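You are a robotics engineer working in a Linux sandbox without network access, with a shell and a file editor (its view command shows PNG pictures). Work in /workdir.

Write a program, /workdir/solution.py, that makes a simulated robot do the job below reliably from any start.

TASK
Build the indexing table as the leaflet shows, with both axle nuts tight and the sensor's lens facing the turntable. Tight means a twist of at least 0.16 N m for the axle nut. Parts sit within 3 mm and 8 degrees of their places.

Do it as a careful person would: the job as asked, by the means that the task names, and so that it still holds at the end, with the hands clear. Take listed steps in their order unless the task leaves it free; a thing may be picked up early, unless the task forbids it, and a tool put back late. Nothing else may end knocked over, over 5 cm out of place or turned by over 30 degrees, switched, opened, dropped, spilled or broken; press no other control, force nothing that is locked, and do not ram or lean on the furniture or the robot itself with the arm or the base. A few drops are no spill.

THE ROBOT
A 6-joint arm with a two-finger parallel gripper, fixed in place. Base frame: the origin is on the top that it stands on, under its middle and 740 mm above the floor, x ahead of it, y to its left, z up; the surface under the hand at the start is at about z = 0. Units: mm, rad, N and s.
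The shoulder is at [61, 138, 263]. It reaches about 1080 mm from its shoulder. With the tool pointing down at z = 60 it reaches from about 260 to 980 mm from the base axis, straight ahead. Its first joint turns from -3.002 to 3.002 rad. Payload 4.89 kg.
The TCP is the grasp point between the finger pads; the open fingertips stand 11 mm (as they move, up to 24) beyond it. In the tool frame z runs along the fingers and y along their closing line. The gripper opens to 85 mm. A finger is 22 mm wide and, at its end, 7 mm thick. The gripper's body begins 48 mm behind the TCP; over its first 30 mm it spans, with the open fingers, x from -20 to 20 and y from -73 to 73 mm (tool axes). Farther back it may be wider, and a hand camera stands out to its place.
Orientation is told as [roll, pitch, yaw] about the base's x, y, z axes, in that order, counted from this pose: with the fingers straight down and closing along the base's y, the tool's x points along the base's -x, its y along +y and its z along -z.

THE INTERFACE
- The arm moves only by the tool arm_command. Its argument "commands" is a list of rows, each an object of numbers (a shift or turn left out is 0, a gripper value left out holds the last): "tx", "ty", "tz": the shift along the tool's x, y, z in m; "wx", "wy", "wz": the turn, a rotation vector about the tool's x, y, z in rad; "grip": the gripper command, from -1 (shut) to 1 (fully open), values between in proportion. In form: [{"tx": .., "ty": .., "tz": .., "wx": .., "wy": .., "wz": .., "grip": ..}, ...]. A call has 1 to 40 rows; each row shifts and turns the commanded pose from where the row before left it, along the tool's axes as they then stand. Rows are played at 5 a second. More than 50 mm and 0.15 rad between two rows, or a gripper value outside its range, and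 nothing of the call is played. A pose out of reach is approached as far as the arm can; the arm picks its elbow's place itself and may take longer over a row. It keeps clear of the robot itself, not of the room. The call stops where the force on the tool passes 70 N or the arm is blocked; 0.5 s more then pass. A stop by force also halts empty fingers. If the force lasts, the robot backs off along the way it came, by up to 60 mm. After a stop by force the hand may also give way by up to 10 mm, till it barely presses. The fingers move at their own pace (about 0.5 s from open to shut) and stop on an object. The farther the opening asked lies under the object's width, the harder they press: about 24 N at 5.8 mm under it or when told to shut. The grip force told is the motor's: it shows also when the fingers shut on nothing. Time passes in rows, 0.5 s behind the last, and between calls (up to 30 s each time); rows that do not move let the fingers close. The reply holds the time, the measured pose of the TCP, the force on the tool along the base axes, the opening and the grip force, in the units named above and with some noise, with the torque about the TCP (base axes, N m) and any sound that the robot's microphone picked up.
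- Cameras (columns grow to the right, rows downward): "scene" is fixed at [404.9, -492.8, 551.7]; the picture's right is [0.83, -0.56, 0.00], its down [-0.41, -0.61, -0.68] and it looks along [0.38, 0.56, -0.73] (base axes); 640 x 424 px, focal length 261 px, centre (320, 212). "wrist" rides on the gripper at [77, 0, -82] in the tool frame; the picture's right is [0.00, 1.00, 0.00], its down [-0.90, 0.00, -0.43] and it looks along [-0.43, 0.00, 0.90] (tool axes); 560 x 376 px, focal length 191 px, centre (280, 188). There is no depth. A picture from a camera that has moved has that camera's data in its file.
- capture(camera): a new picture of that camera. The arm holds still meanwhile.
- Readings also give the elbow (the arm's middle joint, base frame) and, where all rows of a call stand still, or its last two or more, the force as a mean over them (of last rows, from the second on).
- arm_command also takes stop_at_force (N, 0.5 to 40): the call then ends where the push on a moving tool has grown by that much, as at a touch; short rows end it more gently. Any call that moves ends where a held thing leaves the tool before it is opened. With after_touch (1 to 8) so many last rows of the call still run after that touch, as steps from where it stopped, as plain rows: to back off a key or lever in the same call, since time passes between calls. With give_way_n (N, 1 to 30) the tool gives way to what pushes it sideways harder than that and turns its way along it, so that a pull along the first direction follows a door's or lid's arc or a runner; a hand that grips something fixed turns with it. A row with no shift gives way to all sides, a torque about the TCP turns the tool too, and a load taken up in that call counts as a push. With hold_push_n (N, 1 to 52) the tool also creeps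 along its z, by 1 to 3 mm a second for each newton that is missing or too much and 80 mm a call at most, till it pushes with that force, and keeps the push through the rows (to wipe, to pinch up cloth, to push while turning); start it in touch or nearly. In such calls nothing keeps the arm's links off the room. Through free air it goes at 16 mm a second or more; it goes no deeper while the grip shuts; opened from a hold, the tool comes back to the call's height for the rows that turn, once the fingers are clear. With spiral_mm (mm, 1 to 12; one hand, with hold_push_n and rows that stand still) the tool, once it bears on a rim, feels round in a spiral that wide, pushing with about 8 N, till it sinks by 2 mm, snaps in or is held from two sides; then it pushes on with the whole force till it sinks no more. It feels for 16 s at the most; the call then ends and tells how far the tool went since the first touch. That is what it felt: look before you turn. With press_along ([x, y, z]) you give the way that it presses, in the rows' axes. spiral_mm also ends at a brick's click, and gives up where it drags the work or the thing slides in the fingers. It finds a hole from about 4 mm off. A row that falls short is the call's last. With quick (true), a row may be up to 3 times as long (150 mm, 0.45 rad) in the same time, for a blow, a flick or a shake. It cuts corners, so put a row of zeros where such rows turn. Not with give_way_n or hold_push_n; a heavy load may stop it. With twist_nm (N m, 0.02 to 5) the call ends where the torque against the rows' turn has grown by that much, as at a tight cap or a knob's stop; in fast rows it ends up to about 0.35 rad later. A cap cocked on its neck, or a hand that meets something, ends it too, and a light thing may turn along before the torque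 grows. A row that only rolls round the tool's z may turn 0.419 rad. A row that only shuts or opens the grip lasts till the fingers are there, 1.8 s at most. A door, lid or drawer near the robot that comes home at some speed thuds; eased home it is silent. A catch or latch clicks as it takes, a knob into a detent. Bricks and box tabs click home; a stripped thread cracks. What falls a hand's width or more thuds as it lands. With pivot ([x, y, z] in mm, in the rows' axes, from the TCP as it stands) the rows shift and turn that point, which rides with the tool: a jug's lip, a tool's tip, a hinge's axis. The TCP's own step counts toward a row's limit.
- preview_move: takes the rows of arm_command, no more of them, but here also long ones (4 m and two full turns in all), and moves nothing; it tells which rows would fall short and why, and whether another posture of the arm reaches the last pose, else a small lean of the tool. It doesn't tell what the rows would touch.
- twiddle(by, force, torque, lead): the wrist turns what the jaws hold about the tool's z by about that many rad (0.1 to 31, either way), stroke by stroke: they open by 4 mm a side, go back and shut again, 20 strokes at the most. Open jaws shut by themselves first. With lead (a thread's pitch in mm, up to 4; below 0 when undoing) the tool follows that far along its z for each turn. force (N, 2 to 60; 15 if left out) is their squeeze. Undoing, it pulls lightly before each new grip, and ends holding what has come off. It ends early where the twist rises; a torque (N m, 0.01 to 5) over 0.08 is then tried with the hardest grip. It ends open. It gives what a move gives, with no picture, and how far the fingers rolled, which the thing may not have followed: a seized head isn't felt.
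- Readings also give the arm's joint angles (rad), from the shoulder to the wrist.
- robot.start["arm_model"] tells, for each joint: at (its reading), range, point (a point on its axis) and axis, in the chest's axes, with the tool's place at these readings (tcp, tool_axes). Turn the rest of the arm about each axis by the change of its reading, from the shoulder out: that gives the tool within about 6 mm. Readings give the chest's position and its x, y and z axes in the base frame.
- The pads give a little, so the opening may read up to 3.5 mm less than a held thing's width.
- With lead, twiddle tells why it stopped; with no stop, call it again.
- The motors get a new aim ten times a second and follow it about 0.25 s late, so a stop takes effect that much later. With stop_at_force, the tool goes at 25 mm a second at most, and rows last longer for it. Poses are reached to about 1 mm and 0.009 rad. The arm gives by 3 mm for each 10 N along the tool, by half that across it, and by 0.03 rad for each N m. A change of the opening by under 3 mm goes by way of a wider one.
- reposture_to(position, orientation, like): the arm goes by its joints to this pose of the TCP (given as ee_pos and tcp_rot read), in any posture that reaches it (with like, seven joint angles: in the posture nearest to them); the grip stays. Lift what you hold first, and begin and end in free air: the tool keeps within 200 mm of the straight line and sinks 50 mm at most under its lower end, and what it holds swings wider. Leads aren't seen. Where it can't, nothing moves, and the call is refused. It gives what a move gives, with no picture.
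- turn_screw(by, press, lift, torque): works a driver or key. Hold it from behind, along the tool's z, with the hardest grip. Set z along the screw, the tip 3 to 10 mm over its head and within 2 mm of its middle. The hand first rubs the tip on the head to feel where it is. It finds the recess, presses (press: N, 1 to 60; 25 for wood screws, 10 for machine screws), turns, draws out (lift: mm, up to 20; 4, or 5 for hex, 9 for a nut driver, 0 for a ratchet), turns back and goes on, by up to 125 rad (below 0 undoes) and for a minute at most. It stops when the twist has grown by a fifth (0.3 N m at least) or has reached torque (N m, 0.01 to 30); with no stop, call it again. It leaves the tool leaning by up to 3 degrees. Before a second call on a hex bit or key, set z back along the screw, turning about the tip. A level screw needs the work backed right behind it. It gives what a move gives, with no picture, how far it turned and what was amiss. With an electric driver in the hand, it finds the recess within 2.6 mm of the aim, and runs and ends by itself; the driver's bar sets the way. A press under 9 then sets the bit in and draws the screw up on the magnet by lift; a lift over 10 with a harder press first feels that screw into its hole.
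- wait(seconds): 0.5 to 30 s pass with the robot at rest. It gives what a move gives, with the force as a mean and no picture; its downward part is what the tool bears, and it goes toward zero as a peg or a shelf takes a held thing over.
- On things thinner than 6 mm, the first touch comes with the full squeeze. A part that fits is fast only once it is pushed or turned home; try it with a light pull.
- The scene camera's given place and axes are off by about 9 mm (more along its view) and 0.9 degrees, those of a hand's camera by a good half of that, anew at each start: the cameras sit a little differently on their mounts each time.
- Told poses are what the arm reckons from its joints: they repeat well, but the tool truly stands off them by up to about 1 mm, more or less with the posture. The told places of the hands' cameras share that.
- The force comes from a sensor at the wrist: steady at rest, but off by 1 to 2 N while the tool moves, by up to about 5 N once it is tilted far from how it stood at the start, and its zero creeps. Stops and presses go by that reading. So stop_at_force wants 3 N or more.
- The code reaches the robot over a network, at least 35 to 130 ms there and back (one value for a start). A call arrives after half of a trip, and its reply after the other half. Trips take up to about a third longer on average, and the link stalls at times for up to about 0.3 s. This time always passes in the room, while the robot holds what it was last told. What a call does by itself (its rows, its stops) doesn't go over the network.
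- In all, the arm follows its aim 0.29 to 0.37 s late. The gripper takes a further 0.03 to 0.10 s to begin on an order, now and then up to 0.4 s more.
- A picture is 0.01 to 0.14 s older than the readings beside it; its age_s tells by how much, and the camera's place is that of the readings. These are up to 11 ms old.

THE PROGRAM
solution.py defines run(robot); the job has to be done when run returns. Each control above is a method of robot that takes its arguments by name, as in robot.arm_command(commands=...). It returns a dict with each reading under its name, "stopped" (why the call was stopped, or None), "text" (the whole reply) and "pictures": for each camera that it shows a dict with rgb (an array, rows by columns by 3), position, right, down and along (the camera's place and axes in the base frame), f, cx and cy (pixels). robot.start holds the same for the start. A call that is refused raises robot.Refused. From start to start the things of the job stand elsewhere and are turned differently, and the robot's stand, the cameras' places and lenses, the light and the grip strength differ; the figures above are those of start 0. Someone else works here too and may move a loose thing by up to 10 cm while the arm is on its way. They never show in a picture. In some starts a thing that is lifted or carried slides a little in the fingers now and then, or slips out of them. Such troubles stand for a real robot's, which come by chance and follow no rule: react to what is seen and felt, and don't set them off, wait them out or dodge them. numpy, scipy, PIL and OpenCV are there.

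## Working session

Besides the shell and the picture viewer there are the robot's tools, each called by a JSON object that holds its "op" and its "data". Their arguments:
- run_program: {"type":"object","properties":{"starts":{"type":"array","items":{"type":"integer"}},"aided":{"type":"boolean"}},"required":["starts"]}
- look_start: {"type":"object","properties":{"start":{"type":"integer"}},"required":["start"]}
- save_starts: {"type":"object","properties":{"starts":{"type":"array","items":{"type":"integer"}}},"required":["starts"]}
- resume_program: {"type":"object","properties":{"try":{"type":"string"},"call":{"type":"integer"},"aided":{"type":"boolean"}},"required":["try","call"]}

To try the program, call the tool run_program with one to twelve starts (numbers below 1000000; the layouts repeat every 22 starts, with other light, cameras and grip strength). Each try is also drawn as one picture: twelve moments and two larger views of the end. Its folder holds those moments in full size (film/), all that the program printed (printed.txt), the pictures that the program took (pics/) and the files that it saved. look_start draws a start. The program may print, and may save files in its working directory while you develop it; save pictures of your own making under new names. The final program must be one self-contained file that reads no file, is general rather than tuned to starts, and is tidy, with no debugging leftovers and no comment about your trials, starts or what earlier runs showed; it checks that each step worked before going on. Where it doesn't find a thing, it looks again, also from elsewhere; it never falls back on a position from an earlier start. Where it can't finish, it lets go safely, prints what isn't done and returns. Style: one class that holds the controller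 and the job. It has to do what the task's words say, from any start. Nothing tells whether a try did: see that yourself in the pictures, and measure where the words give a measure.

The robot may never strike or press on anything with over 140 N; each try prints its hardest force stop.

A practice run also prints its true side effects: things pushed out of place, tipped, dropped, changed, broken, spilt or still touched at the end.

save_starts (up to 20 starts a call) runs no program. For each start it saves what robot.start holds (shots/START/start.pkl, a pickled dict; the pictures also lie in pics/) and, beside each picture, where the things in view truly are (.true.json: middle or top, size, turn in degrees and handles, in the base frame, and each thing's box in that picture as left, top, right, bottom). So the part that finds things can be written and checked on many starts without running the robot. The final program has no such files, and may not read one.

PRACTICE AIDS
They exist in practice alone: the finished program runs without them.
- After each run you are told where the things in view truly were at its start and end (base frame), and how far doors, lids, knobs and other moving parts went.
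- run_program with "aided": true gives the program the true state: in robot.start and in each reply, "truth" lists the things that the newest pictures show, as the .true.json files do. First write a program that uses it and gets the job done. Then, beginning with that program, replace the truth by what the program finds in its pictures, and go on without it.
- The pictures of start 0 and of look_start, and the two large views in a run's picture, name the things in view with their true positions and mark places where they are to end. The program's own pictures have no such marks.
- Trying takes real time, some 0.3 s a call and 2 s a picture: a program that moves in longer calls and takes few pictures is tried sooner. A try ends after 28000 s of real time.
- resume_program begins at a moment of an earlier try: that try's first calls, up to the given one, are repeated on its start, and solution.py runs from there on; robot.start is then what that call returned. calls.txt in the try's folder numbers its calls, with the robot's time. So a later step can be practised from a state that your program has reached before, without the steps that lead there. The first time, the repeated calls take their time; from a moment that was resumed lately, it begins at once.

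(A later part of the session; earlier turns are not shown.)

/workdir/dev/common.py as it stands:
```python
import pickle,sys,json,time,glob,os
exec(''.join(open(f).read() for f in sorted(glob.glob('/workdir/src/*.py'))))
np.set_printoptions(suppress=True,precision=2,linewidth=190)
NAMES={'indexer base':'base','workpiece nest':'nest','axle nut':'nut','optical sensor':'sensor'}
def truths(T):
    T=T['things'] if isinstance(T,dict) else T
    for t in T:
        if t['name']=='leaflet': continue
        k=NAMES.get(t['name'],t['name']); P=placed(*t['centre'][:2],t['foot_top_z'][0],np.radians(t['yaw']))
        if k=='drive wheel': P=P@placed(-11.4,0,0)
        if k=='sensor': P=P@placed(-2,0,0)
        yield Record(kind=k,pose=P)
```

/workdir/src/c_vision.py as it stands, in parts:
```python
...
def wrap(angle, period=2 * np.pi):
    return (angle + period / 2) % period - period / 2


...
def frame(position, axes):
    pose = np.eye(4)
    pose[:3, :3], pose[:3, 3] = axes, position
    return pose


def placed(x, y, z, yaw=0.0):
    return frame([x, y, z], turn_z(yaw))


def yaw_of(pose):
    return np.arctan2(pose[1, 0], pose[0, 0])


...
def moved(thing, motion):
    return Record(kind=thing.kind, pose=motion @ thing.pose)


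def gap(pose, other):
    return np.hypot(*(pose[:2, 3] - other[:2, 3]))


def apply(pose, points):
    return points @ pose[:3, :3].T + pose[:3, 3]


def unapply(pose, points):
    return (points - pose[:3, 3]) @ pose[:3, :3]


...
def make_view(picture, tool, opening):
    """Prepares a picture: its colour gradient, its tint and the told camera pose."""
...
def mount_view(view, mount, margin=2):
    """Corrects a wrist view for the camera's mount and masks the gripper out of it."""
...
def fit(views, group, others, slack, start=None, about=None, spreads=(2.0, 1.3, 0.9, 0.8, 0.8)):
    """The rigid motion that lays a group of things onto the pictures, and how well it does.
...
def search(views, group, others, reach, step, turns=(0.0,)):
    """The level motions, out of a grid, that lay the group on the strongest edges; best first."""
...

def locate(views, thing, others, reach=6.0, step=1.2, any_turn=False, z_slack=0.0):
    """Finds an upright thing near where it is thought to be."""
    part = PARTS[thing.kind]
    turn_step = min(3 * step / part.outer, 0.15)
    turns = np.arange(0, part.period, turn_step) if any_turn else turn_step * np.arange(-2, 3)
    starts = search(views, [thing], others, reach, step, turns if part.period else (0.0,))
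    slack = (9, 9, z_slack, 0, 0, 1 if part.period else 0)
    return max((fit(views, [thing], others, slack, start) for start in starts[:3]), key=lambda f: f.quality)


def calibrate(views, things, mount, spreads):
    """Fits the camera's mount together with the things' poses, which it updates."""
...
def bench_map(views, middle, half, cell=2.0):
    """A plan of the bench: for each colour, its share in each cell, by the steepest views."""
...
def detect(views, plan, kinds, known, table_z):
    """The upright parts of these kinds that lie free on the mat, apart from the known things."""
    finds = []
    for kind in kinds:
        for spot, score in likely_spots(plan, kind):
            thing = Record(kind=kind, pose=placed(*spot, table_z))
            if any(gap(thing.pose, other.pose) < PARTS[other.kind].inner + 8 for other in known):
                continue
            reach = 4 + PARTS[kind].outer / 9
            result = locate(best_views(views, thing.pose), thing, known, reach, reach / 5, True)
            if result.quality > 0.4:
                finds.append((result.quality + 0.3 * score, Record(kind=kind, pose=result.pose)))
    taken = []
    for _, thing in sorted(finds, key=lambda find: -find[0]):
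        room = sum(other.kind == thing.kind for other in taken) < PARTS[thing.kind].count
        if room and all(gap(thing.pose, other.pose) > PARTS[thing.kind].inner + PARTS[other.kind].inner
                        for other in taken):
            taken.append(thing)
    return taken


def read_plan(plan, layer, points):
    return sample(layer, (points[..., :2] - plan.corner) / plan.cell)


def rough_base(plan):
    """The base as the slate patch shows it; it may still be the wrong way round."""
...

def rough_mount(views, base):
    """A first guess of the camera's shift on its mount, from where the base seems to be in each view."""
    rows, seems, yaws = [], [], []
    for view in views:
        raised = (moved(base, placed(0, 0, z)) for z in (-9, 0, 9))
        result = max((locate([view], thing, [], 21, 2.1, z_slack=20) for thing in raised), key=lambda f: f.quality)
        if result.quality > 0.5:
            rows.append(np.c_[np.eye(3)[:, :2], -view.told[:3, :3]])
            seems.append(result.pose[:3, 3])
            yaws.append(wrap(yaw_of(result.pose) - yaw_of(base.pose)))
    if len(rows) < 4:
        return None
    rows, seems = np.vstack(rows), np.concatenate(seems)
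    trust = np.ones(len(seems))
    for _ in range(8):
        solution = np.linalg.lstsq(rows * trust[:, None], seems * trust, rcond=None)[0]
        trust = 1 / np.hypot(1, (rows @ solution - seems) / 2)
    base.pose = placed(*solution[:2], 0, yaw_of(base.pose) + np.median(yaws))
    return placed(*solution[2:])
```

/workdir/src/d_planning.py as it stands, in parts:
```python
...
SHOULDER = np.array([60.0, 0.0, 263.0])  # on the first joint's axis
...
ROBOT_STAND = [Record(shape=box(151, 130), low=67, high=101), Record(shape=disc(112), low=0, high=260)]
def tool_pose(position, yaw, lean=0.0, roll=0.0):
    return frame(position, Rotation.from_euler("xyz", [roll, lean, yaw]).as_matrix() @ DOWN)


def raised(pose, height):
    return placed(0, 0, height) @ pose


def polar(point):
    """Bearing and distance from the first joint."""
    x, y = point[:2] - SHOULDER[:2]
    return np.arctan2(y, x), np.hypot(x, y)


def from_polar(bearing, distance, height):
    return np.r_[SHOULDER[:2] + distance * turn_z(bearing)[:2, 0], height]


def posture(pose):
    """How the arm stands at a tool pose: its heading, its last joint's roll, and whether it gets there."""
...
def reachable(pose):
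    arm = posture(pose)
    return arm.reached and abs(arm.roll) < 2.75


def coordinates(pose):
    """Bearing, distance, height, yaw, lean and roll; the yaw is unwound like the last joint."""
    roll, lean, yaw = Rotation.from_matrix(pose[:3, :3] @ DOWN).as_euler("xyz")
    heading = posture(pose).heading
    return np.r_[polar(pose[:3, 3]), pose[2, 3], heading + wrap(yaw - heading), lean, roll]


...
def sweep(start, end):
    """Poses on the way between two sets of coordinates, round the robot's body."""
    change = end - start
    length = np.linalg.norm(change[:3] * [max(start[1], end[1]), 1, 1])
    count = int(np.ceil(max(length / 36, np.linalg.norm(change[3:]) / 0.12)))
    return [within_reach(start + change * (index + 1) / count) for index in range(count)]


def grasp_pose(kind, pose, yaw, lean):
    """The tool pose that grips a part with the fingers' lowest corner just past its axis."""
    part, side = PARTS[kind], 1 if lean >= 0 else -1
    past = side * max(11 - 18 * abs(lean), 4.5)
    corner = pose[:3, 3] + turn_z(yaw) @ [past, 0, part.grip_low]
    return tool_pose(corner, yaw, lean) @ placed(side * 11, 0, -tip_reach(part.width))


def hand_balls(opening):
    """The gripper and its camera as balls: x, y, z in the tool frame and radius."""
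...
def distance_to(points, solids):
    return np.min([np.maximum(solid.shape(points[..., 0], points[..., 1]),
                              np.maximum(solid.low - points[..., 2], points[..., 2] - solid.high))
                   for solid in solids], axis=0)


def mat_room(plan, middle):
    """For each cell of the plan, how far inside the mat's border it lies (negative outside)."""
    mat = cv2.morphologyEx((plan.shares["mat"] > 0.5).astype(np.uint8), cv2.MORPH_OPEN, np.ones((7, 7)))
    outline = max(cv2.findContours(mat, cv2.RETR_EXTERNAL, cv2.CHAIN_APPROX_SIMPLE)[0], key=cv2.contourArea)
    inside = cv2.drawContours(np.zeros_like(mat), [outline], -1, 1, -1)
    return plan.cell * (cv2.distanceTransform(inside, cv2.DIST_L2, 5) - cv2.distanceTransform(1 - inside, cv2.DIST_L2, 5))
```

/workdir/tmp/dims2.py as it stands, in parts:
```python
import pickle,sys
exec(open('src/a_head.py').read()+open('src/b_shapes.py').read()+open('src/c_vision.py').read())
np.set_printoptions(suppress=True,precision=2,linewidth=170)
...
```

```bash
cd /workdir; python - <<'E'
s=open('src/c_vision.py').read()
s=s.replace('''def locate(views, thing, others, reach=6.0, step=1.2, any_turn=False, z_slack=0.0):
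    """Finds an upright thing near where it is thought to be."""
    part = PARTS[thing.kind]
    turn_step = min(3 * step / part.outer, 0.15)
    turns = np.arange(0, part.period, turn_step) if any_turn else turn_step * np.arange(-2, 3)
    starts = search(views, [thing], others, reach, step, turns if part.period else (0.0,))''','''def locate(views, thing, others, reach=6.0, step=1.2, swing=0.15, z_slack=0.0):
    """Finds an upright thing within a reach and a swing of where it is thought to be."""
    part = PARTS[thing.kind]
    turn_step = min(3 * step / part.outer, 0.15)
    count = round(min(swing, part.period / 2) / turn_step)
    starts = search(views, [thing], others, reach, step, turn_step * np.arange(-count, count + 1))''')
s=s.replace("reach, reach / 5, True)","reach, reach / 5, FULL)")
open('src/c_vision.py','w').write(s)
s=open('src/d_planning.py').read()
s=s.replace("def mat_room(plan, middle):","def mat_room(plan):")
open('src/d_planning.py','w').write(s)
E
cat > src/e_job.py <<'E'


# -------------------------------------------------------------------- the job

# The leaflet's steps: the part, what it goes onto, its seat there and the height of the peg above the seat.
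STEPS = [("long spacer", "base", (-10, 0, 12), 77), ("short spacer", "base", (90, 0, 12), 71),
         ("drive wheel", "base", (90, 0, 22), 61), ("star wheel", "base", (-10, 0, 29), 60),
         ("hand wheel", "drive wheel", (0, 0, 33), 28), ("turntable", "star wheel", (0, 0, 26), 34),
         ("nut", "base", (-10, 0, 75), 14), ("nut", "base", (90, 0, 69), 14),
         ("nest", "turntable", (50, 0, 6), 7), ("nest", "turntable", (0, 50, 6), 7),
         ("nest", "turntable", (-50, 0, 6), 7), ("nest", "turntable", (0, -50, 6), 7),
         ("sensor", "base", (-112, 0, 62), 16)]
CRUISE = 150.0  # the TCP's height on the way
SURE = 0.55     # the share of a model's edges that a picture has to bear out


class TableBuilder:
    def __init__(self, robot):
        self.robot = robot
        self.mount = None
        self.loose, self.built = [], []
        self.note(robot.start)

    # ---- moving

    def note(self, reply):
        self.tool = tool_pose(reply["ee_pos"], *reply["tcp_rot"][::-1])
        self.opening = reply["grip_width"]
        self.force = np.array(reply["contact_force"])
        return reply

    def rows(self, path, step=40.0):
        rows = []
        for last, pose in zip([self.tool] + path, path):
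            shift = unapply(last, pose[:3, 3])
            turn = Rotation.from_matrix(last[:3, :3].T @ pose[:3, :3]).as_rotvec()
            count = 1 + int(max(np.linalg.norm(shift) / step, np.linalg.norm(turn) / 0.14))
            for index in range(count):
                own = Rotation.from_rotvec(-turn * index / count).apply(shift) / 1000
                rows.append(dict(zip(("tx", "ty", "tz", "wx", "wy", "wz"), (np.r_[own, turn] / count).tolist())))
        return rows

    def play(self, rows, **options):
        """Plays the rows; tells whether they ran to their end."""
        for first in range(0, len(rows), 40):
            if self.note(self.robot.arm_command(commands=rows[first:first + 40], **options))["stopped"]:
                return False
        return True

    def go(self, pose, step=40.0, **options):
        return self.play(self.rows([pose], step), **options)

    def rest(self, seconds=0.8):
        self.note(self.robot.wait(seconds=seconds))

    def settle(self, pose, tolerance=0.3):
        """Takes out what the joints' friction has left of a move."""
        for _ in range(5):
            if gap(self.tool, pose) < tolerance and abs(self.tool[2, 3] - pose[2, 3]) < 1:
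                return
            self.go(pose)
            self.rest()

    def travel(self, goal, height=CRUISE):
        """Up, across and down to a pose, or to the nearest one in reach."""
        start, end = coordinates(self.tool), coordinates(goal)
        floor = np.where(np.arange(6) == 2, height, -np.inf)
        corners = [start, np.maximum(start, floor), np.maximum(end, floor), end]
        path = [pose for leg in zip(corners, corners[1:]) for pose in sweep(*leg)]
        if not self.play(self.rows(path)):
            raise RuntimeError("the arm was stopped on its way")
        self.rest()

    def grip(self, opening):
        self.play([{"grip": float(np.clip(opening / 42.5 - 1, -1, 1))}, {"tz": 0.0}, {"tz": 0.0}])

    # ---- looking

    def look(self):
        view = make_view(self.robot.capture(camera="wrist")["pictures"]["wrist"], self.tool, self.opening)
        return mount_view(view, np.eye(4), 22) if self.mount is None else mount_view(view, self.mount)

    def look_from(self, pose, height=CRUISE):
        self.travel(pose, height)
        return self.look()

    def bench_bearing(self):
        pictures = self.robot.start["pictures"]
        views = [make_view(pictures[camera], self.tool, self.opening) for camera in ("scene", "wrist")]
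        mount_view(views[1], np.eye(4), 22)
        plan = bench_map(views, SHOULDER, 1000, 10)
        strip = np.array([[(x, y, 0) for x in range(200, 900, 20) for y in range(-150, 151, 30)]])
        bench = plan.shares["mat"] + 0.7 * plan.shares["slate"]
        return max(np.arange(-2.4, 2.8, 0.05),
                   key=lambda bearing: read_plan(plan, bench, apply(placed(*SHOULDER, bearing), strip)).mean())

    def overview(self, height=CRUISE):
        return [self.look_from(tool_pose(from_polar(self.bearing, distance, 240), self.bearing, lean),
                               height if distance == 560 else CRUISE)
                for distance, lean in ((560, 0.3), (770, 0.2), (330, 0.6))]

    def survey(self):
        """Calibrates the wrist camera on the base and finds the parts."""
        self.bearing = self.bench_bearing()
        middle = from_polar(self.bearing, 520, 0)
        views = self.overview(320)
        base = rough_base(bench_map(views, middle, 600))
        if base is None:
            raise RuntimeError("the base is not to be seen")
        spot, bearing = base.pose[:2, 3].copy(), polar(base.pose[:3, 3])[0]
        close = [self.look_from(tool_pose([*spot, height], bearing + yaw, lean), 0) for yaw, height, lean in (
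            (-2.6, 200, 0), (-1.5, 135, 0.3), (0, 135, 0), (0, 200, 0.4), (1.2, 135, 0), (2.2, 150, 0.3))]
        mount = rough_mount(close, base)
        if mount is None:
            raise RuntimeError("the camera could not be calibrated")
        views += close
        mount = calibrate(views, [base], mount, (3, 2, 1.5))
        base.pose = max((fit(views, [Record(kind="base", pose=base.pose @ placed(0, 0, 0, turn))], [], (2, 2, 0, 0, 0, 0.02))
                         for turn in (0, np.pi)), key=lambda result: result.quality).pose
        mount = calibrate(views, [base], mount, (2, 1.5, 1, 0.8))
        self.built = [base]
        self.plan = bench_map(views, middle, 600)
        self.room = mat_room(self.plan)
        self.loose = detect(views, self.plan, list(PARTS)[1:], self.built, base.pose[2, 3])
        self.mount = calibrate(views, self.built + self.loose, mount, (1.2, 0.8, 0.8))

    def others(self, thing):
        return [other for other in self.built + self.loose if other is not thing]

    # ---- planning

    def clearance(self, poses, opening, things):
        """For each tool pose, how far the hand stays from the things, the robot's stand and the leaflet."""
        balls = hand_balls(opening)
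        points = np.array([apply(pose, balls[:, :3]) for pose in poses])
        apart = [0.89 * read_plan(self.plan, self.room, points) + 0.45 * points[..., 2],
                 distance_to(points, ROBOT_STAND)]
        apart += [distance_to(unapply(thing.pose, points), MODELS[thing.kind]) for thing in things]
        return (np.min(apart, axis=0) - balls[:, 3]).min(axis=1)

    def seat_of(self, step):
        _, onto, seat, _ = step
        support = next(thing for thing in self.built if thing.kind == onto)
        return support.pose @ placed(*seat)

    def placings(self, kind, seat, held):
        """The tool poses in reach that put the held part on its seat."""
        period = PARTS[kind].period or FULL / 24
        poses = (seat @ placed(0, 0, 0, turn) @ np.linalg.inv(held) for turn in np.arange(0, FULL - 0.01, period))
        return [pose for pose in poses if reachable(pose) and reachable(raised(pose, CRUISE - pose[2, 3]))]

    def merits(self, poses, opening, things):
        leans = np.array([np.arccos(min(-pose[2, 2], 1.0)) for pose in poses])
        rolls = np.array([posture(pose).roll for pose in poses])
        return np.minimum(self.clearance(poses, opening, things), 12) - 14 * leans - 0.4 * rolls ** 2

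    def choose_grasp(self, thing, seat):
        part = PARTS[thing.kind]
        yaws = yaw_of(thing.pose) + np.arange(0, FULL - 0.01, np.pi if thing.kind == "sensor" else FULL / 32)
        poses = [grasp_pose(thing.kind, thing.pose, yaw, lean) for yaw in yaws for lean in np.arange(-6, 15) * 0.06]
        poses = [pose for pose in poses if reachable(pose) and reachable(raised(pose, 30))]
        if not poses:
            raise RuntimeError(f"the {thing.kind} is out of reach")
        merits = self.merits(poses, part.width + 16, self.others(thing))
        best, best_merit = None, -np.inf
        for index in np.argsort(-merits)[:25]:
            placings = self.placings(thing.kind, seat, np.linalg.inv(poses[index]) @ thing.pose)
            merit = merits[index] + (max(self.merits(placings, part.width + 10, self.built)) if placings else -99)
            if merit > best_merit:
                best, best_merit = poses[index], merit
        return best

    # ---- handling

    def find_again(self, views):
        """Looks over the bench for the loose parts that are no longer where they were."""
        kinds = {thing.kind for thing in self.loose}
        views = views + self.overview()
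        plan = bench_map(views, from_polar(self.bearing, 520, 0), 600)
        self.loose = detect(views, plan, sorted(kinds), self.built, self.built[0].pose[2, 3])

    def pick(self, kind, seat):
        """Takes a part of this kind in the fingers."""
        part = PARTS[kind]
        for _ in range(5):
            thing = min((thing for thing in self.loose if thing.kind == kind), key=lambda thing: gap(thing.pose, seat))
            grasp = self.choose_grasp(thing, seat)
            self.grip(part.width + 16)
            above = self.look_from(raised(grasp, 125 - grasp[2, 3]))
            found = locate([above], thing, self.others(thing))
            if found.quality < SURE:
                self.find_again([above])
                continue
            thing.pose = found.pose
            grasp = found.motion @ grasp
            self.go(raised(grasp, 55))
            free = self.go(grasp, 4, stop_at_force=8)
            self.rest()
            self.settle(grasp, 0.6)
            found = locate([above, self.look()], thing, self.others(thing), 2, 1, 0, z_slack=3)
            if not free or found.quality < SURE:
                self.go(raised(self.tool, 55))
                continue
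            thing.pose = found.pose
            self.settle(found.motion @ grasp, 0.6)
            self.grip(0)
            self.rest(0.5)
            self.held = np.linalg.inv(self.tool) @ thing.pose
            self.held[1, 3] = 0
            return thing
        raise RuntimeError(f"the {kind} could not be picked up")

    def see_held(self, view, thing):
        thing.pose = view.tool @ self.held
        found = locate([view], thing, [], 3, 0.75, 0.1)
        self.held = np.linalg.inv(view.tool) @ found.pose
        thing.pose = found.pose
        return found.quality

    def see_built(self, views, others):
        starts = search(views, self.built, others, 4, 1)
        found = fit(views, self.built, others, (9, 9, 1, 0, 0, 0.1), starts[0])
        for thing in self.built:
            thing.pose = found.motion @ thing.pose
        return found.quality

    def place(self, thing, step):
        kind, onto, _, peg = step
        part = PARTS[kind]
        seat = self.seat_of(step)
        poses = self.placings(kind, seat, self.held)
        goal = poses[np.argmax(self.merits(poses, part.width + 10, self.built))]
        turn = np.linalg.inv(seat) @ goal @ self.held
        self.go(raised(self.tool, 30), 10)
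        self.travel(raised(goal, peg + 12))
        view = self.look()
        self.see_held(view, thing)
        self.see_built([view], [thing])
        seat = self.seat_of(step) @ turn
        goal = seat @ np.linalg.inv(self.held)
        self.go(raised(goal, peg + 4))
        self.rest()
        self.settle(raised(goal, peg + 4))
        self.look()
        self.go(raised(self.tool, goal[2, 3] - 3 - self.tool[2, 3]), 2, stop_at_force=8)
        self.rest()
        if kind == "nut":
            for _ in range(5):
                reply = self.note(self.robot.twiddle(by=31, force=20, torque=0.3, lead=1.25))
                if reply["stopped"]:
                    break
        elif self.tool[2, 3] - goal[2, 3] > 2:
            self.play([{"tz": 0.0}] * 10, hold_push_n=10, spiral_mm=3)
            self.go(raised(self.tool, goal[2, 3] - 3 - self.tool[2, 3]), 2, stop_at_force=8)
            self.rest()
        self.left = self.tool[2, 3] - goal[2, 3]
        self.grip(part.width + 10)
        self.go(raised(self.tool, CRUISE - self.tool[2, 3]), 15)
        self.rest()
        self.loose = [other for other in self.loose if other is not thing]
        view = self.look()
        thing.pose = seat
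        self.see_built([view], [thing])
        found = locate([view], thing, self.built)
        thing.pose = found.pose
        self.built.append(thing)

    def build(self):
        self.survey()
        for step in STEPS:
            thing = self.pick(step[0], self.seat_of(step))
            self.place(thing, step)


def run(robot):
    TableBuilder(robot).build()
E
cat > dev/wrap.py <<'E'


# ===== DEV WRAPPER
import pickle, time, traceback, sys
np.set_printoptions(suppress=True, precision=2, linewidth=200)
NAMES={'indexer base':'base','workpiece nest':'nest','axle nut':'nut','optical sensor':'sensor'}
def truths(T):
    T=T['things'] if isinstance(T,dict) else T
    for t in T or []:
        k=NAMES.get(t['name'],t['name'])
        if k not in PARTS: continue
        P=placed(*t['centre'][:2],t['foot_top_z'][0],np.radians(t['yaw']))
        if k=='drive wheel': P=P@placed(-11.4,0,0)
        if k=='sensor': P=P@placed(-2,0,0)
        yield Record(kind=k,pose=P,tilt=t.get('tilt'))
def ps(P): return f"[{P[0,3]:.2f} {P[1,3]:.2f} {P[2,3]:.2f} y{np.degrees(yaw_of(P)):.1f} t{np.degrees(np.arccos(min(abs(P[2,2]),1))):.1f}]"
class Spy:
    def __init__(s,r):
        s.r=r; s.start=r.start; s.Refused=r.Refused; s.log=[]; s.n=0; s.last=r.start; s.job=None; s.truth=None
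    def __getattr__(s,name):
        def call(**kw):
            d=getattr(s.r,name)(**kw); s.n+=1
            f=sys._getframe(1); who=[]
            while f and len(who)<4:
                if f.f_code.co_name not in('play','<listcomp>','w','<genexpr>'): who.append(f.f_code.co_name)
                f=f.f_back
            who='<'.join(who[:3])
            if name=='capture':
                pic=dict(d['pictures'][kw['camera']]); j=s.job; s.truth=d.get('truth')
                pic.update(name=who,p=j.tool[:3,3].copy(),R=j.tool[:3,:3].copy(),w=j.opening,truth=d.get('truth'),q=s.last.get('joint angles'),call=s.n,
                    state=pickle.dumps({k:v for k,v in j.__dict__.items() if k in('mount','loose','built','held','bearing','carried')}))
                print(f"#{s.n} PIC {len(s.log)} {who}"); s.log.append(pic)
            elif name=='preview_move': print(f"#{s.n} preview",d['text'][:200])
            else:
                s.last=d
                o={k:v for k,v in kw.items() if k not in('commands','seconds')}
                print(f"#{s.n} t{d['time_s']:.0f} {who} n{len(kw.get('commands',[]))} {o or ''} p{d['ee_pos']} r{d['tcp_rot']} F{d['contact_force']} w{d['grip_width']}",d['stopped'] or '')
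                if name=='twiddle' or 'hold_push_n' in kw or 'twist_nm' in kw or any(w in d['text'] for w in('sound','thud','click','crack','short')): print('    TEXT',' | '.join(l for l in d['text'].split('\n') if not l.startswith(('time_s','ee_pos','tcp_rot','contact_f','grip_w','joint a','elbow','chest','grasp_f'))))
            return d
        return call
def hook(name,show):
    g=globals(); f=g[name]
    def w(*a,**k):
        r=f(*a,**k); c=sys._getframe(1).f_code.co_name
        if hasattr(TableBuilder,c): show(c,a,r)
        return r
    g[name]=w
def run(robot):
    spy=Spy(robot); job=spy.job=TableBuilder(spy); t0=time.time()
    def showfit(c,a,r):
        t=a[1][0] if isinstance(a[1],list) else a[1]
        T=[x for x in truths(spy.truth) if x.kind==t.kind]; T=T and min(T,key=lambda x:gap(x.pose,r.pose))
        print(f"    FIT {c} {t.kind} q{r.quality:.2f} n{r.seen:.0f} {ps(r.pose)} d{r.pose[:3,3]-t.pose[:3,3]} dy{np.degrees(wrap(yaw_of(r.pose)-yaw_of(t.pose))):.1f}",T and f"TRUE {ps(T.pose)} {T.tilt}" or '')
    hook('locate',showfit); hook('fit',showfit)
    hook('detect',lambda c,a,r:print('    DETECT',[(t.kind,ps(t.pose)) for t in r]))
    hook('calibrate',lambda c,a,r:print('    MOUNT',r[:3,3],Rotation.from_matrix(r[:3,:3]).as_rotvec()*100,ps(a[1][0].pose)))
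    try: DEVMAIN(job) if 'DEVMAIN' in globals() else job.build()
    except Exception: print(traceback.format_exc())
    pickle.dump(spy.log,open('log.pkl','wb'))
    print('REAL',time.time()-t0,'calls',spy.n); print('\n'*3000)
E
cat > dev/mk.sh <<'E'
#!/bin/bash
cd /workdir; cat src/*.py dev/wrap.py "$@" > solution.py; python -c "import ast;ast.parse(open('solution.py').read())"
E
chmod +x dev/mk.sh; dev/mk.sh
```

```text
(no output)
```

{"op": "run_program", "data": {"starts": [0], "aided": true}}

```text
start 0: the program ran to its end; ended at 40 s after 27 calls; force stops 0; side effects: none; picture: runs/009_start0/film.png
truly, at the start (base frame, mm): indexer base middle [495.0, 74.0, 45.0], turned 1.0 degrees; short spacer middle [752.0, 1.0, 5.0], turned 55.0 degrees; long spacer middle [654.0, -58.0, 9.0], turned 27.0 degrees; drive wheel middle [802.0, 101.0, 24.0], turned -4.0 degrees; star wheel middle [207.0, -80.0, 23.0], turned 26.0 degrees; turntable middle [234.0, 122.0, 10.0], turned 17.0 degrees; hand wheel middle [896.0, -47.0, 7.0], turned 68.0 degrees; workpiece nest middle [448.0, -105.0, 8.0], turned -10.0 degrees; workpiece nest middle [333.0, -53.0, 8.0], turned -176.0 degrees; workpiece nest middle [752.0, -103.0, 8.0], turned -170.0 degrees; workpiece nest middle [526.0, -99.0, 8.0], turned -159.0 degrees; optical sensor middle [364.0, 198.0, 14.0], turned -31.0 degrees; axle nut middle [641.0, -152.0, 7.0], turned 38.0 degrees; axle nut middle [686.0, 14.0, 7.0], turned -105.0 degrees; leaflet middle [432.0, 352.0, 133.0], turned -1.0 degrees
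truly, at the end (base frame, mm): indexer base middle [495.0, 74.0, 45.0], turned 1.0 degrees; short spacer middle [752.0, 1.0, 5.0], turned 55.0 degrees; long spacer middle [654.0, -58.0, 9.0], turned 27.0 degrees; drive wheel middle [802.0, 101.0, 24.0], turned -4.0 degrees; star wheel middle [207.0, -80.0, 23.0], turned 26.0 degrees; turntable middle [234.0, 122.0, 10.0], turned 17.0 degrees; hand wheel middle [896.0, -47.0, 7.0], turned 68.0 degrees; workpiece nest middle [448.0, -105.0, 8.0], turned -10.0 degrees; workpiece nest middle [333.0, -53.0, 8.0], turned -176.0 degrees; workpiece nest middle [752.0, -103.0, 8.0], turned -170.0 degrees; workpiece nest middle [526.0, -99.0, 8.0], turned -159.0 degrees; optical sensor middle [364.0, 198.0, 14.0], turned -31.0 degrees; axle nut middle [641.0, -152.0, 7.0], turned 38.0 degrees; axle nut middle [686.0, 14.0, 7.0], turned -105.0 degrees; leaflet middle [432.0, 352.0, 133.0], turned -1.0 degrees
```

```bash
cd /workdir; grep -v '^$' runs/009_start0/printed.txt | cut -c1-700
```

```text
#1 t3 travel<look_from<overview n11  p[616.8, -55.9, 240.4] r[0.0, 0.299, -0.1] F[0.1, -0.4, -0.1] w85.2 
#2 t4 rest<travel<look_from n0  p[617.0, -55.6, 240.1] r[0.0, 0.3, -0.1] F[0.2, -0.8, 0.1] w85.2 
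#3 PIC 0 look<look_from<overview
#4 t6 travel<look_from<overview n6  p[826.2, -76.8, 239.6] r[0.0, 0.201, -0.1] F[-0.2, -0.7, -0.2] w85.2 
#5 t8 rest<travel<look_from n0  p[826.0, -76.5, 239.9] r[0.0, 0.197, -0.1] F[-0.3, -0.6, 0.3] w85.2 
#6 PIC 1 look<look_from<overview
#7 t11 travel<look_from<overview n13  p[387.7, -33.2, 241.2] r[-0.002, 0.598, -0.105] F[1.0, -1.7, -0.2] w85.2 
#8 t13 rest<travel<look_from n0  p[388.2, -33.3, 241.3] r[-0.002, 0.6, -0.105] F[0.8, -2.2, -0.5] w85.2 
#9 PIC 2 look<look_from<overview
#10 t18 travel<look_from<survey n20  p[500.5, 87.8, 200.3] r[-0.007, -0.003, -2.401] F[-0.4, 0.0, 0.5] w85.2 
#11 t19 rest<travel<look_from n0  p[500.6, 87.7, 200.5] r[-0.007, -0.001, -2.398] F[-0.8, 0.3, 0.4] w85.2 
#12 PIC 3 look<look_from<survey
#13 t22 travel<look_from<survey n10  p[501.8, 86.6, 135.3] r[-0.002, 0.295, -1.311] F[-0.9, -0.7, 0.1] w85.2 
#14 t23 rest<travel<look_from n0  p[501.7, 86.6, 135.3] r[-0.001, 0.295, -1.313] F[-0.6, -0.8, 0.3] w85.2 
#15 PIC 4 look<look_from<survey
#16 t27 travel<look_from<survey n13  p[501.5, 86.5, 135.2] r[0.003, 0.002, 0.196] F[-0.8, -0.1, 0.5] w85.2 
#17 t28 rest<travel<look_from n0  p[501.5, 86.4, 135.3] r[0.003, 0.002, 0.194] F[-0.5, 0.1, 0.2] w85.2 
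#18 PIC 5 look<look_from<survey
#19 t30 travel<look_from<survey n4  p[501.0, 87.2, 199.4] r[-0.005, 0.394, 0.194] F[0.6, -1.1, -0.6] w85.2 
#20 t31 rest<travel<look_from n0  p[501.1, 87.2, 199.4] r[-0.005, 0.396, 0.194] F[0.7, -1.1, -0.5] w85.2 
#21 PIC 6 look<look_from<survey
#22 t34 travel<look_from<survey n11  p[501.5, 87.2, 135.0] r[-0.001, -0.002, 1.395] F[0.0, 0.4, 0.7] w85.2 
#23 t36 rest<travel<look_from n0  p[501.4, 87.2, 135.0] r[-0.002, -0.002, 1.393] F[-0.2, 0.3, 1.0] w85.2 
#24 PIC 7 look<look_from<survey
#25 t38 travel<look_from<survey n9  p[501.5, 86.5, 150.3] r[0.0, 0.297, 2.396] F[-0.6, 1.7, 0.8] w85.2 
#26 t40 rest<travel<look_from n0  p[501.5, 86.5, 150.3] r[0.0, 0.295, 2.395] F[-0.7, 1.5, 0.7] w85.2 
#27 PIC 8 look<look_from<survey
Traceback (most recent call last):
  File "solution.py", line 973, in run
    try: DEVMAIN(job) if 'DEVMAIN' in globals() else job.build()
                                                     ~~~~~~~~~^^
  File "solution.py", line 909, in build
    self.survey()
    ~~~~~~~~~~~^^
  File "solution.py", line 755, in survey
    raise RuntimeError("the camera could not be calibrated")
RuntimeError: the camera could not be calibrated
REAL 22.078956127166748 calls 27
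```

```bash
cd /workdir; wc -l src/* solution.py; cat > tmp/t2.py <<'E'
exec(open('dev/common.py').read())
L=pickle.load(open(sys.argv[1]+'/log.pkl','rb'))[:9]
V=[mount_view(make_view(p,frame(p['p'],p['R']),p['w']),np.eye(4),22) for p in L]
plan=bench_map(V[:3],L[0]['p'],600)
base=rough_base(plan); print(base.pose[:3,3],yaw_of(base.pose))
for v in V[3:]:
    print([(round(r.quality,2),r.pose[:3,3].round(),round(yaw_of(r.pose),2)) for r in (locate([v], moved(base, placed(0, 0, z)), [], 21, 2.1, z_slack=20) for z in (-9,0,9))])
S=plan.shares; im=sum(S[k][...,None]*np.array(c) for k,c in dict(mat=(0,120,0),slate=(90,90,140),grey=(220,220,220),red=(255,0,0),orange=(255,120,0),yellow=(255,255,0),blue=(0,0,255)).items())
cv2.imwrite(f'tmp/a.png',np.hstack([im[::-1,:,::-1].clip(0,255).astype('uint8'),cv2.resize(np.vstack([L[2]['rgb'],L[3]['rgb']]),(447,600))[...,::-1]]))
E
python tmp/t2.py runs/009_start0
```

```text
   13 src/a_head.py
  109 src/b_shapes.py
  413 src/c_vision.py
  105 src/d_planning.py
  276 src/e_job.py
  976 solution.py
 1892 total
[501.15  86.66   0.  ] 3.1123763941431037
[(np.float64(0.24), array([512.,  76., -15.]), np.float64(3.13)), (np.float64(0.4), array([504.,  88.,   6.]), np.float64(-3.13)), (np.float64(0.41), array([502.,  73.,  13.]), np.float64(-3.14))]
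[(np.float64(0.37), array([495.,  95., -10.]), np.float64(-3.12)), (np.float64(0.33), array([500.,  94.,  -1.]), np.float64(-3.13)), (np.float64(0.43), array([505.,  79.,   9.]), np.float64(-3.12))]
[(np.float64(0.3), array([502.,  86.,  -7.]), np.float64(-3.13)), (np.float64(0.36), array([494.,  83.,   1.]), np.float64(-3.13)), (np.float64(0.4), array([489.,  81.,   7.]), np.float64(-3.13))]
[(np.float64(0.35), array([488.,  86.,  -9.]), np.float64(-3.12)), (np.float64(0.41), array([491.,  84.,   1.]), np.float64(-3.12)), (np.float64(0.37), array([493.,  82.,   6.]), np.float64(-3.13))]
[(np.float64(0.31), array([495.,  81.,  -8.]), np.float64(-3.11)), (np.float64(0.32), array([491.,  77.,  -2.]), np.float64(-3.13)), (np.float64(0.33), array([483.,  70.,  10.]), np.float64(-3.12))]
[(np.float64(0.35), array([495.,  71.,  -6.]), np.float64(-3.13)), (np.float64(0.32), array([492.,  69.,   2.]), np.float64(-3.11)), (np.float64(0.46), array([491.,  66.,   7.]), np.float64(-3.13))]
```

View /workdir/tmp/a.png

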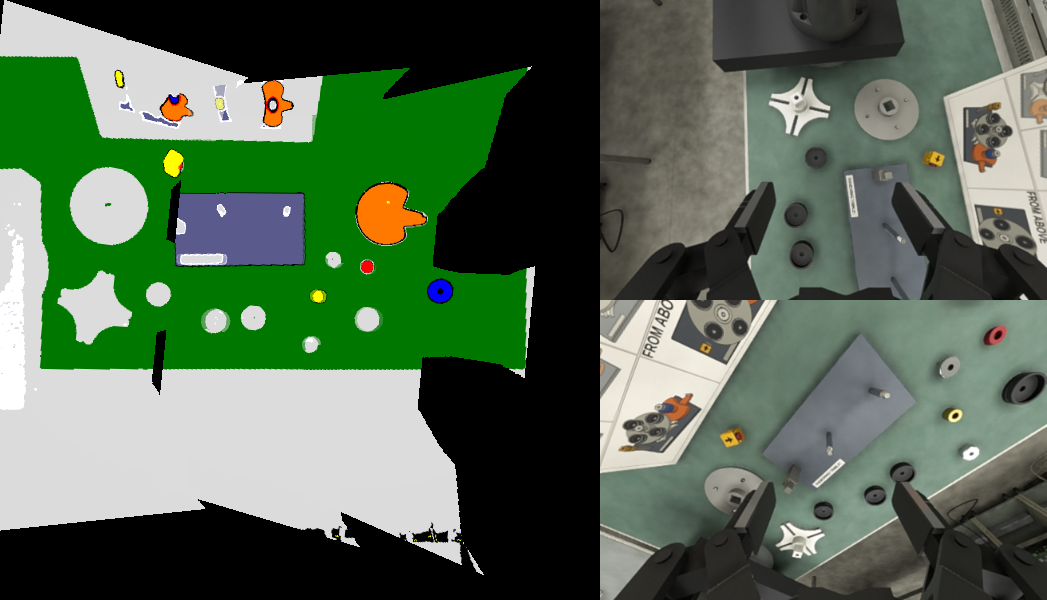

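```bash
cd /workdir; python - <<'E'
s=open('src/c_vision.py').read()
i=s.index('def rough_mount')
s=s[:i]+'''def rough_mount(views, base):
    """A first guess of the camera's shift on its mount, from where the base seems to be in each view."""
    def sighting(view, turn):
        guesses = (Record(kind="base", pose=base.pose @ placed(0, 0, z, turn)) for z in (-9, 0, 9))
        return max((locate([view], guess, [], 27, 2.25, z_slack=20) for guess in guesses), key=lambda f: f.quality)

    sightings = max(([sighting(view, turn) for view in views] for turn in (0, np.pi)),
                    key=lambda results: sum(result.quality for result in results))
    good = [(view, result.pose) for view, result in zip(views, sightings) if result.quality > 0.5]
    if len(good) < 4:
        return None
    rows = np.vstack([np.c_[np.eye(3)[:, :2], -view.told[:3, :3]] for view, _ in good])
    seems = np.concatenate([pose[:3, 3] for _, pose in good])
    trust = np.ones(len(seems))
    for _ in range(8):
        solution = np.linalg.lstsq(rows * trust[:, None], seems * trust, rcond=None)[0]
        trust = 1 / np.hypot(1, (rows @ solution - seems) / 2)
    base.pose = placed(*solution[:2], 0, yaw_of(sum(pose for _, pose in good)))
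    return placed(*solution[2:])
'''
open('src/c_vision.py','w').write(s)
s=open('src/e_job.py').read()
s=s.replace('''        return [self.look_from(tool_pose(from_polar(self.bearing, distance, 240), self.bearing, lean),
                               height if distance == 560 else CRUISE)
                for distance, lean in ((560, 0.3), (770, 0.2), (330, 0.6))]''','''        poses = [tool_pose(from_polar(self.bearing, distance, 240), self.bearing, lean)
                 for distance, lean in ((680, 0.3), (860, 0), (500, 0.3), (330, 0.6))]
        self.travel(poses[0], height)
        return [self.look()] + [self.look_from(pose) for pose in poses[1:]]''')
s=s.replace('''        mount = calibrate(views, [base], mount, (3, 2, 1.5))
        base.pose = max((fit(views, [Record(kind="base", pose=base.pose @ placed(0, 0, 0, turn))], [], (2, 2, 0, 0, 0, 0.02))
                         for turn in (0, np.pi)), key=lambda result: result.quality).pose
        mount = calibrate(views, [base], mount, (2, 1.5, 1, 0.8))
''','''        mount = calibrate(views, [base], mount, (3, 3, 2, 1.5, 1, 0.8))
''')
open('src/e_job.py','w').write(s)
E
dev/mk.sh
```

```text
(no output)
```

{"op": "run_program", "data": {"starts": [0], "aided": true}}

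```text
start 0: the program ran to its end; ended at 973 s after 450 calls; force stops 0; side effects: none; picture: runs/010_start0/film.png
truly, at the start (base frame, mm): indexer base middle [495.0, 74.0, 45.0], turned 1.0 degrees; short spacer middle [752.0, 1.0, 5.0], turned 55.0 degrees; long spacer middle [654.0, -58.0, 9.0], turned 27.0 degrees; drive wheel middle [802.0, 101.0, 24.0], turned -4.0 degrees; star wheel middle [207.0, -80.0, 23.0], turned 26.0 degrees; turntable middle [234.0, 122.0, 10.0], turned 17.0 degrees; hand wheel middle [896.0, -47.0, 7.0], turned 68.0 degrees; workpiece nest middle [448.0, -105.0, 8.0], turned -10.0 degrees; workpiece nest middle [333.0, -53.0, 8.0], turned -176.0 degrees; workpiece nest middle [752.0, -103.0, 8.0], turned -170.0 degrees; workpiece nest middle [526.0, -99.0, 8.0], turned -159.0 degrees; optical sensor middle [364.0, 198.0, 14.0], turned -31.0 degrees; axle nut middle [641.0, -152.0, 7.0], turned 38.0 degrees; axle nut middle [686.0, 14.0, 7.0], turned -105.0 degrees; leaflet middle [432.0, 352.0, 133.0], turned -1.0 degrees
truly, at the end (base frame, mm): indexer base middle [495.0, 74.0, 45.0], turned 1.0 degrees; drive wheel middle [597.0, 76.0, 46.0], turned 2.0 degrees; star wheel middle [485.0, 74.0, 52.0], turned 91.0 degrees; turntable middle [485.0, 74.0, 66.0], turned 1.0 degrees; hand wheel middle [586.0, 75.0, 63.0], turned 92.0 degrees; workpiece nest middle [484.0, 124.0, 70.0], turned -39.0 degrees; workpiece nest middle [436.0, 74.0, 70.0], turned -144.0 degrees; workpiece nest middle [486.0, 24.0, 70.0], turned 116.0 degrees; workpiece nest middle [535.0, 75.0, 70.0], turned -142.0 degrees; optical sensor middle [385.0, 73.0, 76.0], turned 0.0 degrees; axle nut middle [585.0,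 75.0, 78.0], turned -92.0 degrees; axle nut middle [485.0, 74.0, 84.0], turned -100.0 degrees; leaflet middle [432.0, 352.0, 133.0], turned -1.0 degrees
```

```bash
cd /workdir; cat > dev/show.sh <<'E'
#!/bin/bash
# show.sh run [from] [to]
grep -v '^$' /workdir/runs/$1*/printed.txt | awk -v a=${2:-0} -v b=${3:-99999} '/^#/{n=substr($1,2)+0} n>=a&&n<=b' | cut -c1-${4:-400}
E
chmod +x dev/show.sh; dev/show.sh 010 30 90; dev/show.sh 010 | tail -5
```

```text
#30 PIC 9 look<look_from<survey
    MOUNT [-7.48 -1.08  7.66] [-0.61 -0.33 -0.18] [495.40 73.27 -1.21 y0.6 t0.0]
    DETECT [('nut', '[641.29 -152.06 -1.21 y-0.0 t0.0]'), ('nut', '[686.09 13.16 -1.21 y-0.0 t0.0]'), ('short spacer', '[752.17 0.13 -1.21 y0.0 t0.0]'), ('turntable', '[234.40 121.18 -1.21 y18.5 t0.0]'), ('star wheel', '[207.11 -80.41 -1.21 y26.0 t0.0]'), ('hand wheel', '[896.22 -48.36 -1.21 y-20.8 t0.0]'), ('long spacer', '[653.99 -58.47 -1.21 y0.0 t0.0]'), ('nest', '[525.74 -99.86 -1.21 y-0.0 t0
    MOUNT [-7.24 -0.73  7.33] [-0.49 -0.42 -0.1 ] [495.38 73.28 -0.87 y0.5 t0.0]
#31 t56 grip<pick<build n3  p[499.0, 86.8, 150.1] r[0.002, 0.302, 2.395] F[-0.3, 1.5, 0.6] w38.1 
#32 t62 travel<look_from<pick n25  p[654.5, -58.6, 124.0] r[0.002, 0.0, -0.393] F[-0.1, 0.5, 0.8] w38.1 
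#33 t63 rest<travel<look_from n0  p[654.5, -58.5, 124.1] r[0.002, 0.0, -0.391] F[-0.5, 0.2, 0.8] w38.1 
#34 PIC 10 look<look_from<pick
    FIT pick long spacer q0.94 n53 [654.74 -58.77 -1.38 y-0.0 t0.0] d[0.32 0.2  0.  ] dy0.0 TRUE [654.00 -58.00 0.00 y27.0 t0.0] 0
#35 t64 go<pick<build n1  p[654.7, -58.5, 86.4] r[0.002, 0.002, -0.391] F[0.0, 0.3, 0.9] w38.1 
#36 t68 go<pick<build n14 {'stop_at_force': 8} p[655.2, -58.5, 32.0] r[0.002, 0.0, -0.391] F[-0.6, 0.5, 0.3] w38.1 
#37 t69 rest<pick<build n0  p[655.2, -58.5, 32.1] r[0.002, 0.0, -0.391] F[-0.2, 0.3, 0.6] w38.1 
#38 PIC 11 look<pick<build
    FIT pick long spacer q0.97 n107 [655.06 -58.94 -2.00 y-0.0 t0.0] d[ 0.32 -0.17 -0.62] dy0.0 TRUE [654.00 -58.00 0.00 y27.0 t0.0] 0
#39 t70 go<settle<pick n1  p[654.6, -59.5, 30.3] r[0.002, 0.0, -0.4] F[0.0, 0.1, 1.0] w38.1 
#40 t72 rest<settle<pick n0  p[654.5, -59.5, 30.2] r[0.002, 0.0, -0.4] F[-0.2, 0.2, 0.8] w38.1 
#41 t73 go<settle<pick n1  p[655.2, -58.5, 30.1] r[-0.007, 0.002, -0.391] F[-0.4, 0.1, 0.5] w38.1 
#42 t74 rest<settle<pick n0  p[655.2, -58.5, 30.1] r[-0.007, 0.002, -0.391] F[-0.3, 0.4, 0.5] w38.1 
#43 t76 grip<pick<build n3  p[655.1, -58.5, 31.0] r[-0.007, 0.002, -0.391] F[-0.4, 0.3, 0.7] w21.9 
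#44 t77 rest<pick<build n0  p[655.1, -58.5, 31.0] r[-0.007, 0.002, -0.391] F[-0.1, 0.1, 0.7] w21.9 
#45 t78 go<place<build n3  p[655.9, -59.1, 60.7] r[-0.007, 0.002, -0.391] F[-0.4, 0.0, -0.8] w21.9 
#46 t81 travel<place<build n11  p[483.5, 73.8, 132.2] r[-0.005, -0.004, -0.119] F[0.1, 0.2, 0.3] w21.9 
#47 t82 rest<travel<place n0  p[483.7, 73.7, 132.4] r[-0.005, -0.004, -0.119] F[0.0, -0.2, 0.2] w21.9 
#48 PIC 12 look<place<build
    FIT see_held long spacer q0.89 n41 [484.55 73.08 99.40 y15.6 t0.4] d[ 0.54 -0.42 -0.  ] dy0.0 TRUE [483.00 74.00 102.00 y43.0 t0.0] 0
    FIT see_built base q0.91 n182 [495.36 73.08 -0.78 y0.6 t0.0] d[-0.02 -0.21  0.1 ] dy0.0 TRUE [495.00 74.00 0.00 y1.0 t0.0] 0
#49 t84 go<place<build n1  p[484.9, 73.2, 124.8] r[-0.009, 0.007, -0.119] F[-0.5, 0.1, 0.5] w21.9 
#50 t85 rest<place<build n0  p[485.0, 73.2, 124.9] r[-0.009, 0.007, -0.119] F[-0.4, 0.1, 0.2] w21.9 
#51 t86 go<settle<place n1  p[485.5, 74.1, 126.1] r[-0.005, -0.005, -0.119] F[-0.2, 0.2, -0.3] w21.9 
#52 t87 rest<settle<place n0  p[485.4, 74.1, 126.0] r[-0.005, -0.005, -0.119] F[0.0, 0.3, 0.1] w21.9 
#53 t88 go<settle<place n1  p[484.2, 73.8, 124.7] r[-0.009, 0.007, -0.119] F[0.4, 0.4, 0.1] w21.9 
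#54 t90 rest<settle<place n0  p[484.3, 73.8, 124.7] r[-0.009, 0.007, -0.119] F[0.2, 0.2, 0.7] w21.9 
#55 t90 go<settle<place n1  p[484.6, 73.3, 125.4] r[-0.009, 0.007, -0.119] F[-0.6, 0.4, -0.1] w21.9 
#56 t92 rest<settle<place n0  p[484.6, 73.3, 125.5] r[-0.009, 0.007, -0.119] F[-0.4, 0.3, -0.4] w21.9 
#57 t93 go<settle<place n1  p[484.6, 73.3, 125.5] r[-0.005, -0.005, -0.118] F[-0.4, 0.2, 0.1] w21.9 
#58 t94 rest<settle<place n0  p[484.5, 73.3, 125.4] r[-0.005, -0.005, -0.118] F[-0.6, 0.2, 0.1] w21.9 
#59 t95 go<settle<place n1  p[485.2, 74.3, 124.9] r[0.0, 0.003, -0.128] F[-0.1, 0.1, 0.1] w21.9 
#60 t96 rest<settle<place n0  p[485.2, 74.3, 124.7] r[-0.002, 0.003, -0.128] F[-0.3, -0.5, -0.2] w21.9 
#61 PIC 13 look<place<build
#62 t105 go<place<build n40 {'stop_at_force': 8} p[485.8, 73.8, 45.1] r[-0.01, 0.0, -0.127] F[2.5, -0.8, 0.7] w21.9 
#63 t106 go<place<build n2 {'stop_at_force': 8} p[485.7, 73.6, 42.8] r[-0.009, -0.002, -0.127] F[2.3, 0.8, 4.7] w21.9 
#64 t108 rest<place<build n0  p[485.7, 73.6, 42.8] r[-0.009, -0.002, -0.127] F[2.3, 1.0, 4.4] w21.9 
#65 t110 grip<place<build n3  p[485.8, 73.6, 42.8] r[-0.009, -0.002, -0.127] F[-0.4, 0.0, 0.0] w32.1 
#66 t112 go<place<build n8  p[484.6, 73.3, 148.6] r[-0.009, -0.002, -0.127] F[0.0, -0.4, -0.1] w32.1 
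#67 t114 rest<place<build n0  p[484.6, 73.3, 148.4] r[-0.009, -0.002, -0.127] F[-0.3, -0.1, -0.4] w32.1 
#68 PIC 14 look<place<build
    FIT see_built base q0.93 n187 [495.50 73.34 -0.78 y0.5 t0.0] d[ 0.13  0.27 -0.  ] dy-0.0 TRUE [495.00 74.00 0.00 y1.0 t0.0] 0
    FIT place long spacer q0.93 n37 [484.79 73.09 11.22 y15.6 t0.0] d[-0.57  0.11  0.  ] dy0.0 TRUE [485.00 74.00 12.00 y42.0 t0.0] 0
#69 t116 grip<pick<build n3  p[484.6, 73.3, 148.4] r[-0.009, -0.002, -0.127] F[-0.3, 0.2, 0.0] w38.1 
#70 t118 travel<look_from<pick n10  p[753.0, 0.4, 123.3] r[0.002, 0.011, -0.192] F[-0.1, 0.2, 0.6] w38.1 
#71 t120 rest<travel<look_from n0  p[753.1, 0.4, 123.3] r[0.002, 0.009, -0.192] F[-0.3, 0.5, 0.4] w38.1 
#72 PIC 15 look<look_from<pick
    FIT pick short spacer q0.92 n53 [752.49 -0.19 -1.37 y0.0 t0.0] d[ 0.06  0.09 -0.  ] dy0.0 TRUE [752.00 1.00 0.00 y55.0 t0.0] 0
#73 t121 go<pick<build n2  p[753.0, -0.3, 80.9] r[-0.002, 0.002, -0.201] F[-0.7, 0.4, 0.4] w38.1 
#74 t124 go<pick<build n14 {'stop_at_force': 8} p[753.0, -0.5, 26.3] r[0.002, -0.01, -0.192] F[-0.1, 0.1, 0.8] w38.1 
#75 t126 rest<pick<build n0  p[753.0, -0.5, 26.5] r[0.002, -0.01, -0.192] F[0.0, 0.4, 0.2] w38.1 
#76 PIC 16 look<pick<build
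    FIT pick short spacer q0.86 n107 [752.74 -0.18 -1.70 y0.0 t0.0] d[ 0.25  0.02 -0.34] dy0.0 TRUE [752.00 1.00 0.00 y55.0 t0.0] 0
#77 t127 go<settle<pick n1  p[752.1, 0.3, 25.0] r[-0.001, 0.002, -0.201] F[-0.1, 0.4, 0.4] w38.1 
#78 t128 rest<settle<pick n0  p[752.3, 0.3, 25.1] r[-0.001, 0.002, -0.201] F[-0.4, 0.3, 0.5] w38.1 
#79 t129 go<settle<pick n1  p[753.2, -0.1, 25.2] r[-0.002, 0.002, -0.192] F[0.2, 0.5, 0.3] w38.1 
#80 t131 rest<settle<pick n0  p[753.2, 0.0, 25.2] r[-0.002, 0.002, -0.192] F[-0.2, 0.8, 0.5] w38.1 
#81 t132 grip<pick<build n3  p[753.2, -0.1, 25.2] r[-0.002, 0.002, -0.192] F[0.1, 0.3, 0.6] w21.9 
#82 t133 rest<pick<build n0  p[753.2, -0.1, 25.2] r[-0.002, 0.002, -0.192] F[0.0, 0.6, 0.5] w21.9 
#83 t135 go<place<build n4  p[752.8, -0.4, 54.5] r[-0.002, 0.002, -0.192] F[0.2, 0.4, -0.2] w21.9 
#84 t138 travel<place<build n10  p[585.8, 74.6, 121.2] r[0.002, 0.004, -0.183] F[0.0, 0.3, 0.3] w21.9 
#85 t139 rest<travel<place n0  p[585.8, 74.5, 121.3] r[0.002, 0.004, -0.183] F[-0.1, 0.2, 0.8] w21.9 
#86 PIC 17 look<place<build
    FIT see_held short spacer q0.76 n42 [586.01 74.61 94.40 y0.5 t0.3] d[ 0.68 -0.03 -0.  ] dy0.0 TRUE [585.00 75.00 96.00 y56.0 t0.0] 0
    FIT see_built base q0.88 n128 [495.57 73.52 -0.56 y0.5 t0.0] d[0.07 0.18 0.22] dy-0.1 TRUE [495.00 74.00 0.00 y1.0 t0.0] 0
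#87 t140 go<place<build n1  p[585.8, 74.4, 113.0] r[-0.002, -0.002, -0.183] F[0.2, 0.3, 0.5] w21.9 
#88 t141 rest<place<build n0  p[586.0, 74.5, 113.1] r[-0.002, -0.003, -0.183] F[0.0, 0.4, 0.2] w21.9 
#89 t142 go<settle<place n1  p[584.8, 74.3, 114.3] r[0.002, 0.003, -0.183] F[0.1, 0.1, -0.1] w21.9 
#90 t144 rest<settle<place n0  p[584.7, 74.2, 114.2] r[0.002, 0.003, -0.183] F[0.3, 0.1, 0.2] w21.9 
#449 t973 rest<place<build n0  p[383.4, 72.6, 149.8] r[0.007, -0.008, -0.009] F[0.1, 0.3, 0.3] w34.5 
#450 PIC 74 look<place<build
    FIT see_built base q0.55 n531 [495.68 72.77 -0.67 y0.2 t0.0] d[-0.21  0.11 -0.  ] dy0.3 TRUE [495.00 74.00 0.00 y1.0 t0.0] 0
    FIT place sensor q0.75 n53 [383.30 72.58 61.33 y0.2 t0.0] d[-0.6 -0.2  0. ] dy0.3 TRUE [383.00 73.00 62.00 y0.0 t0.0] 0
REAL 796.4533779621124 calls 450
```

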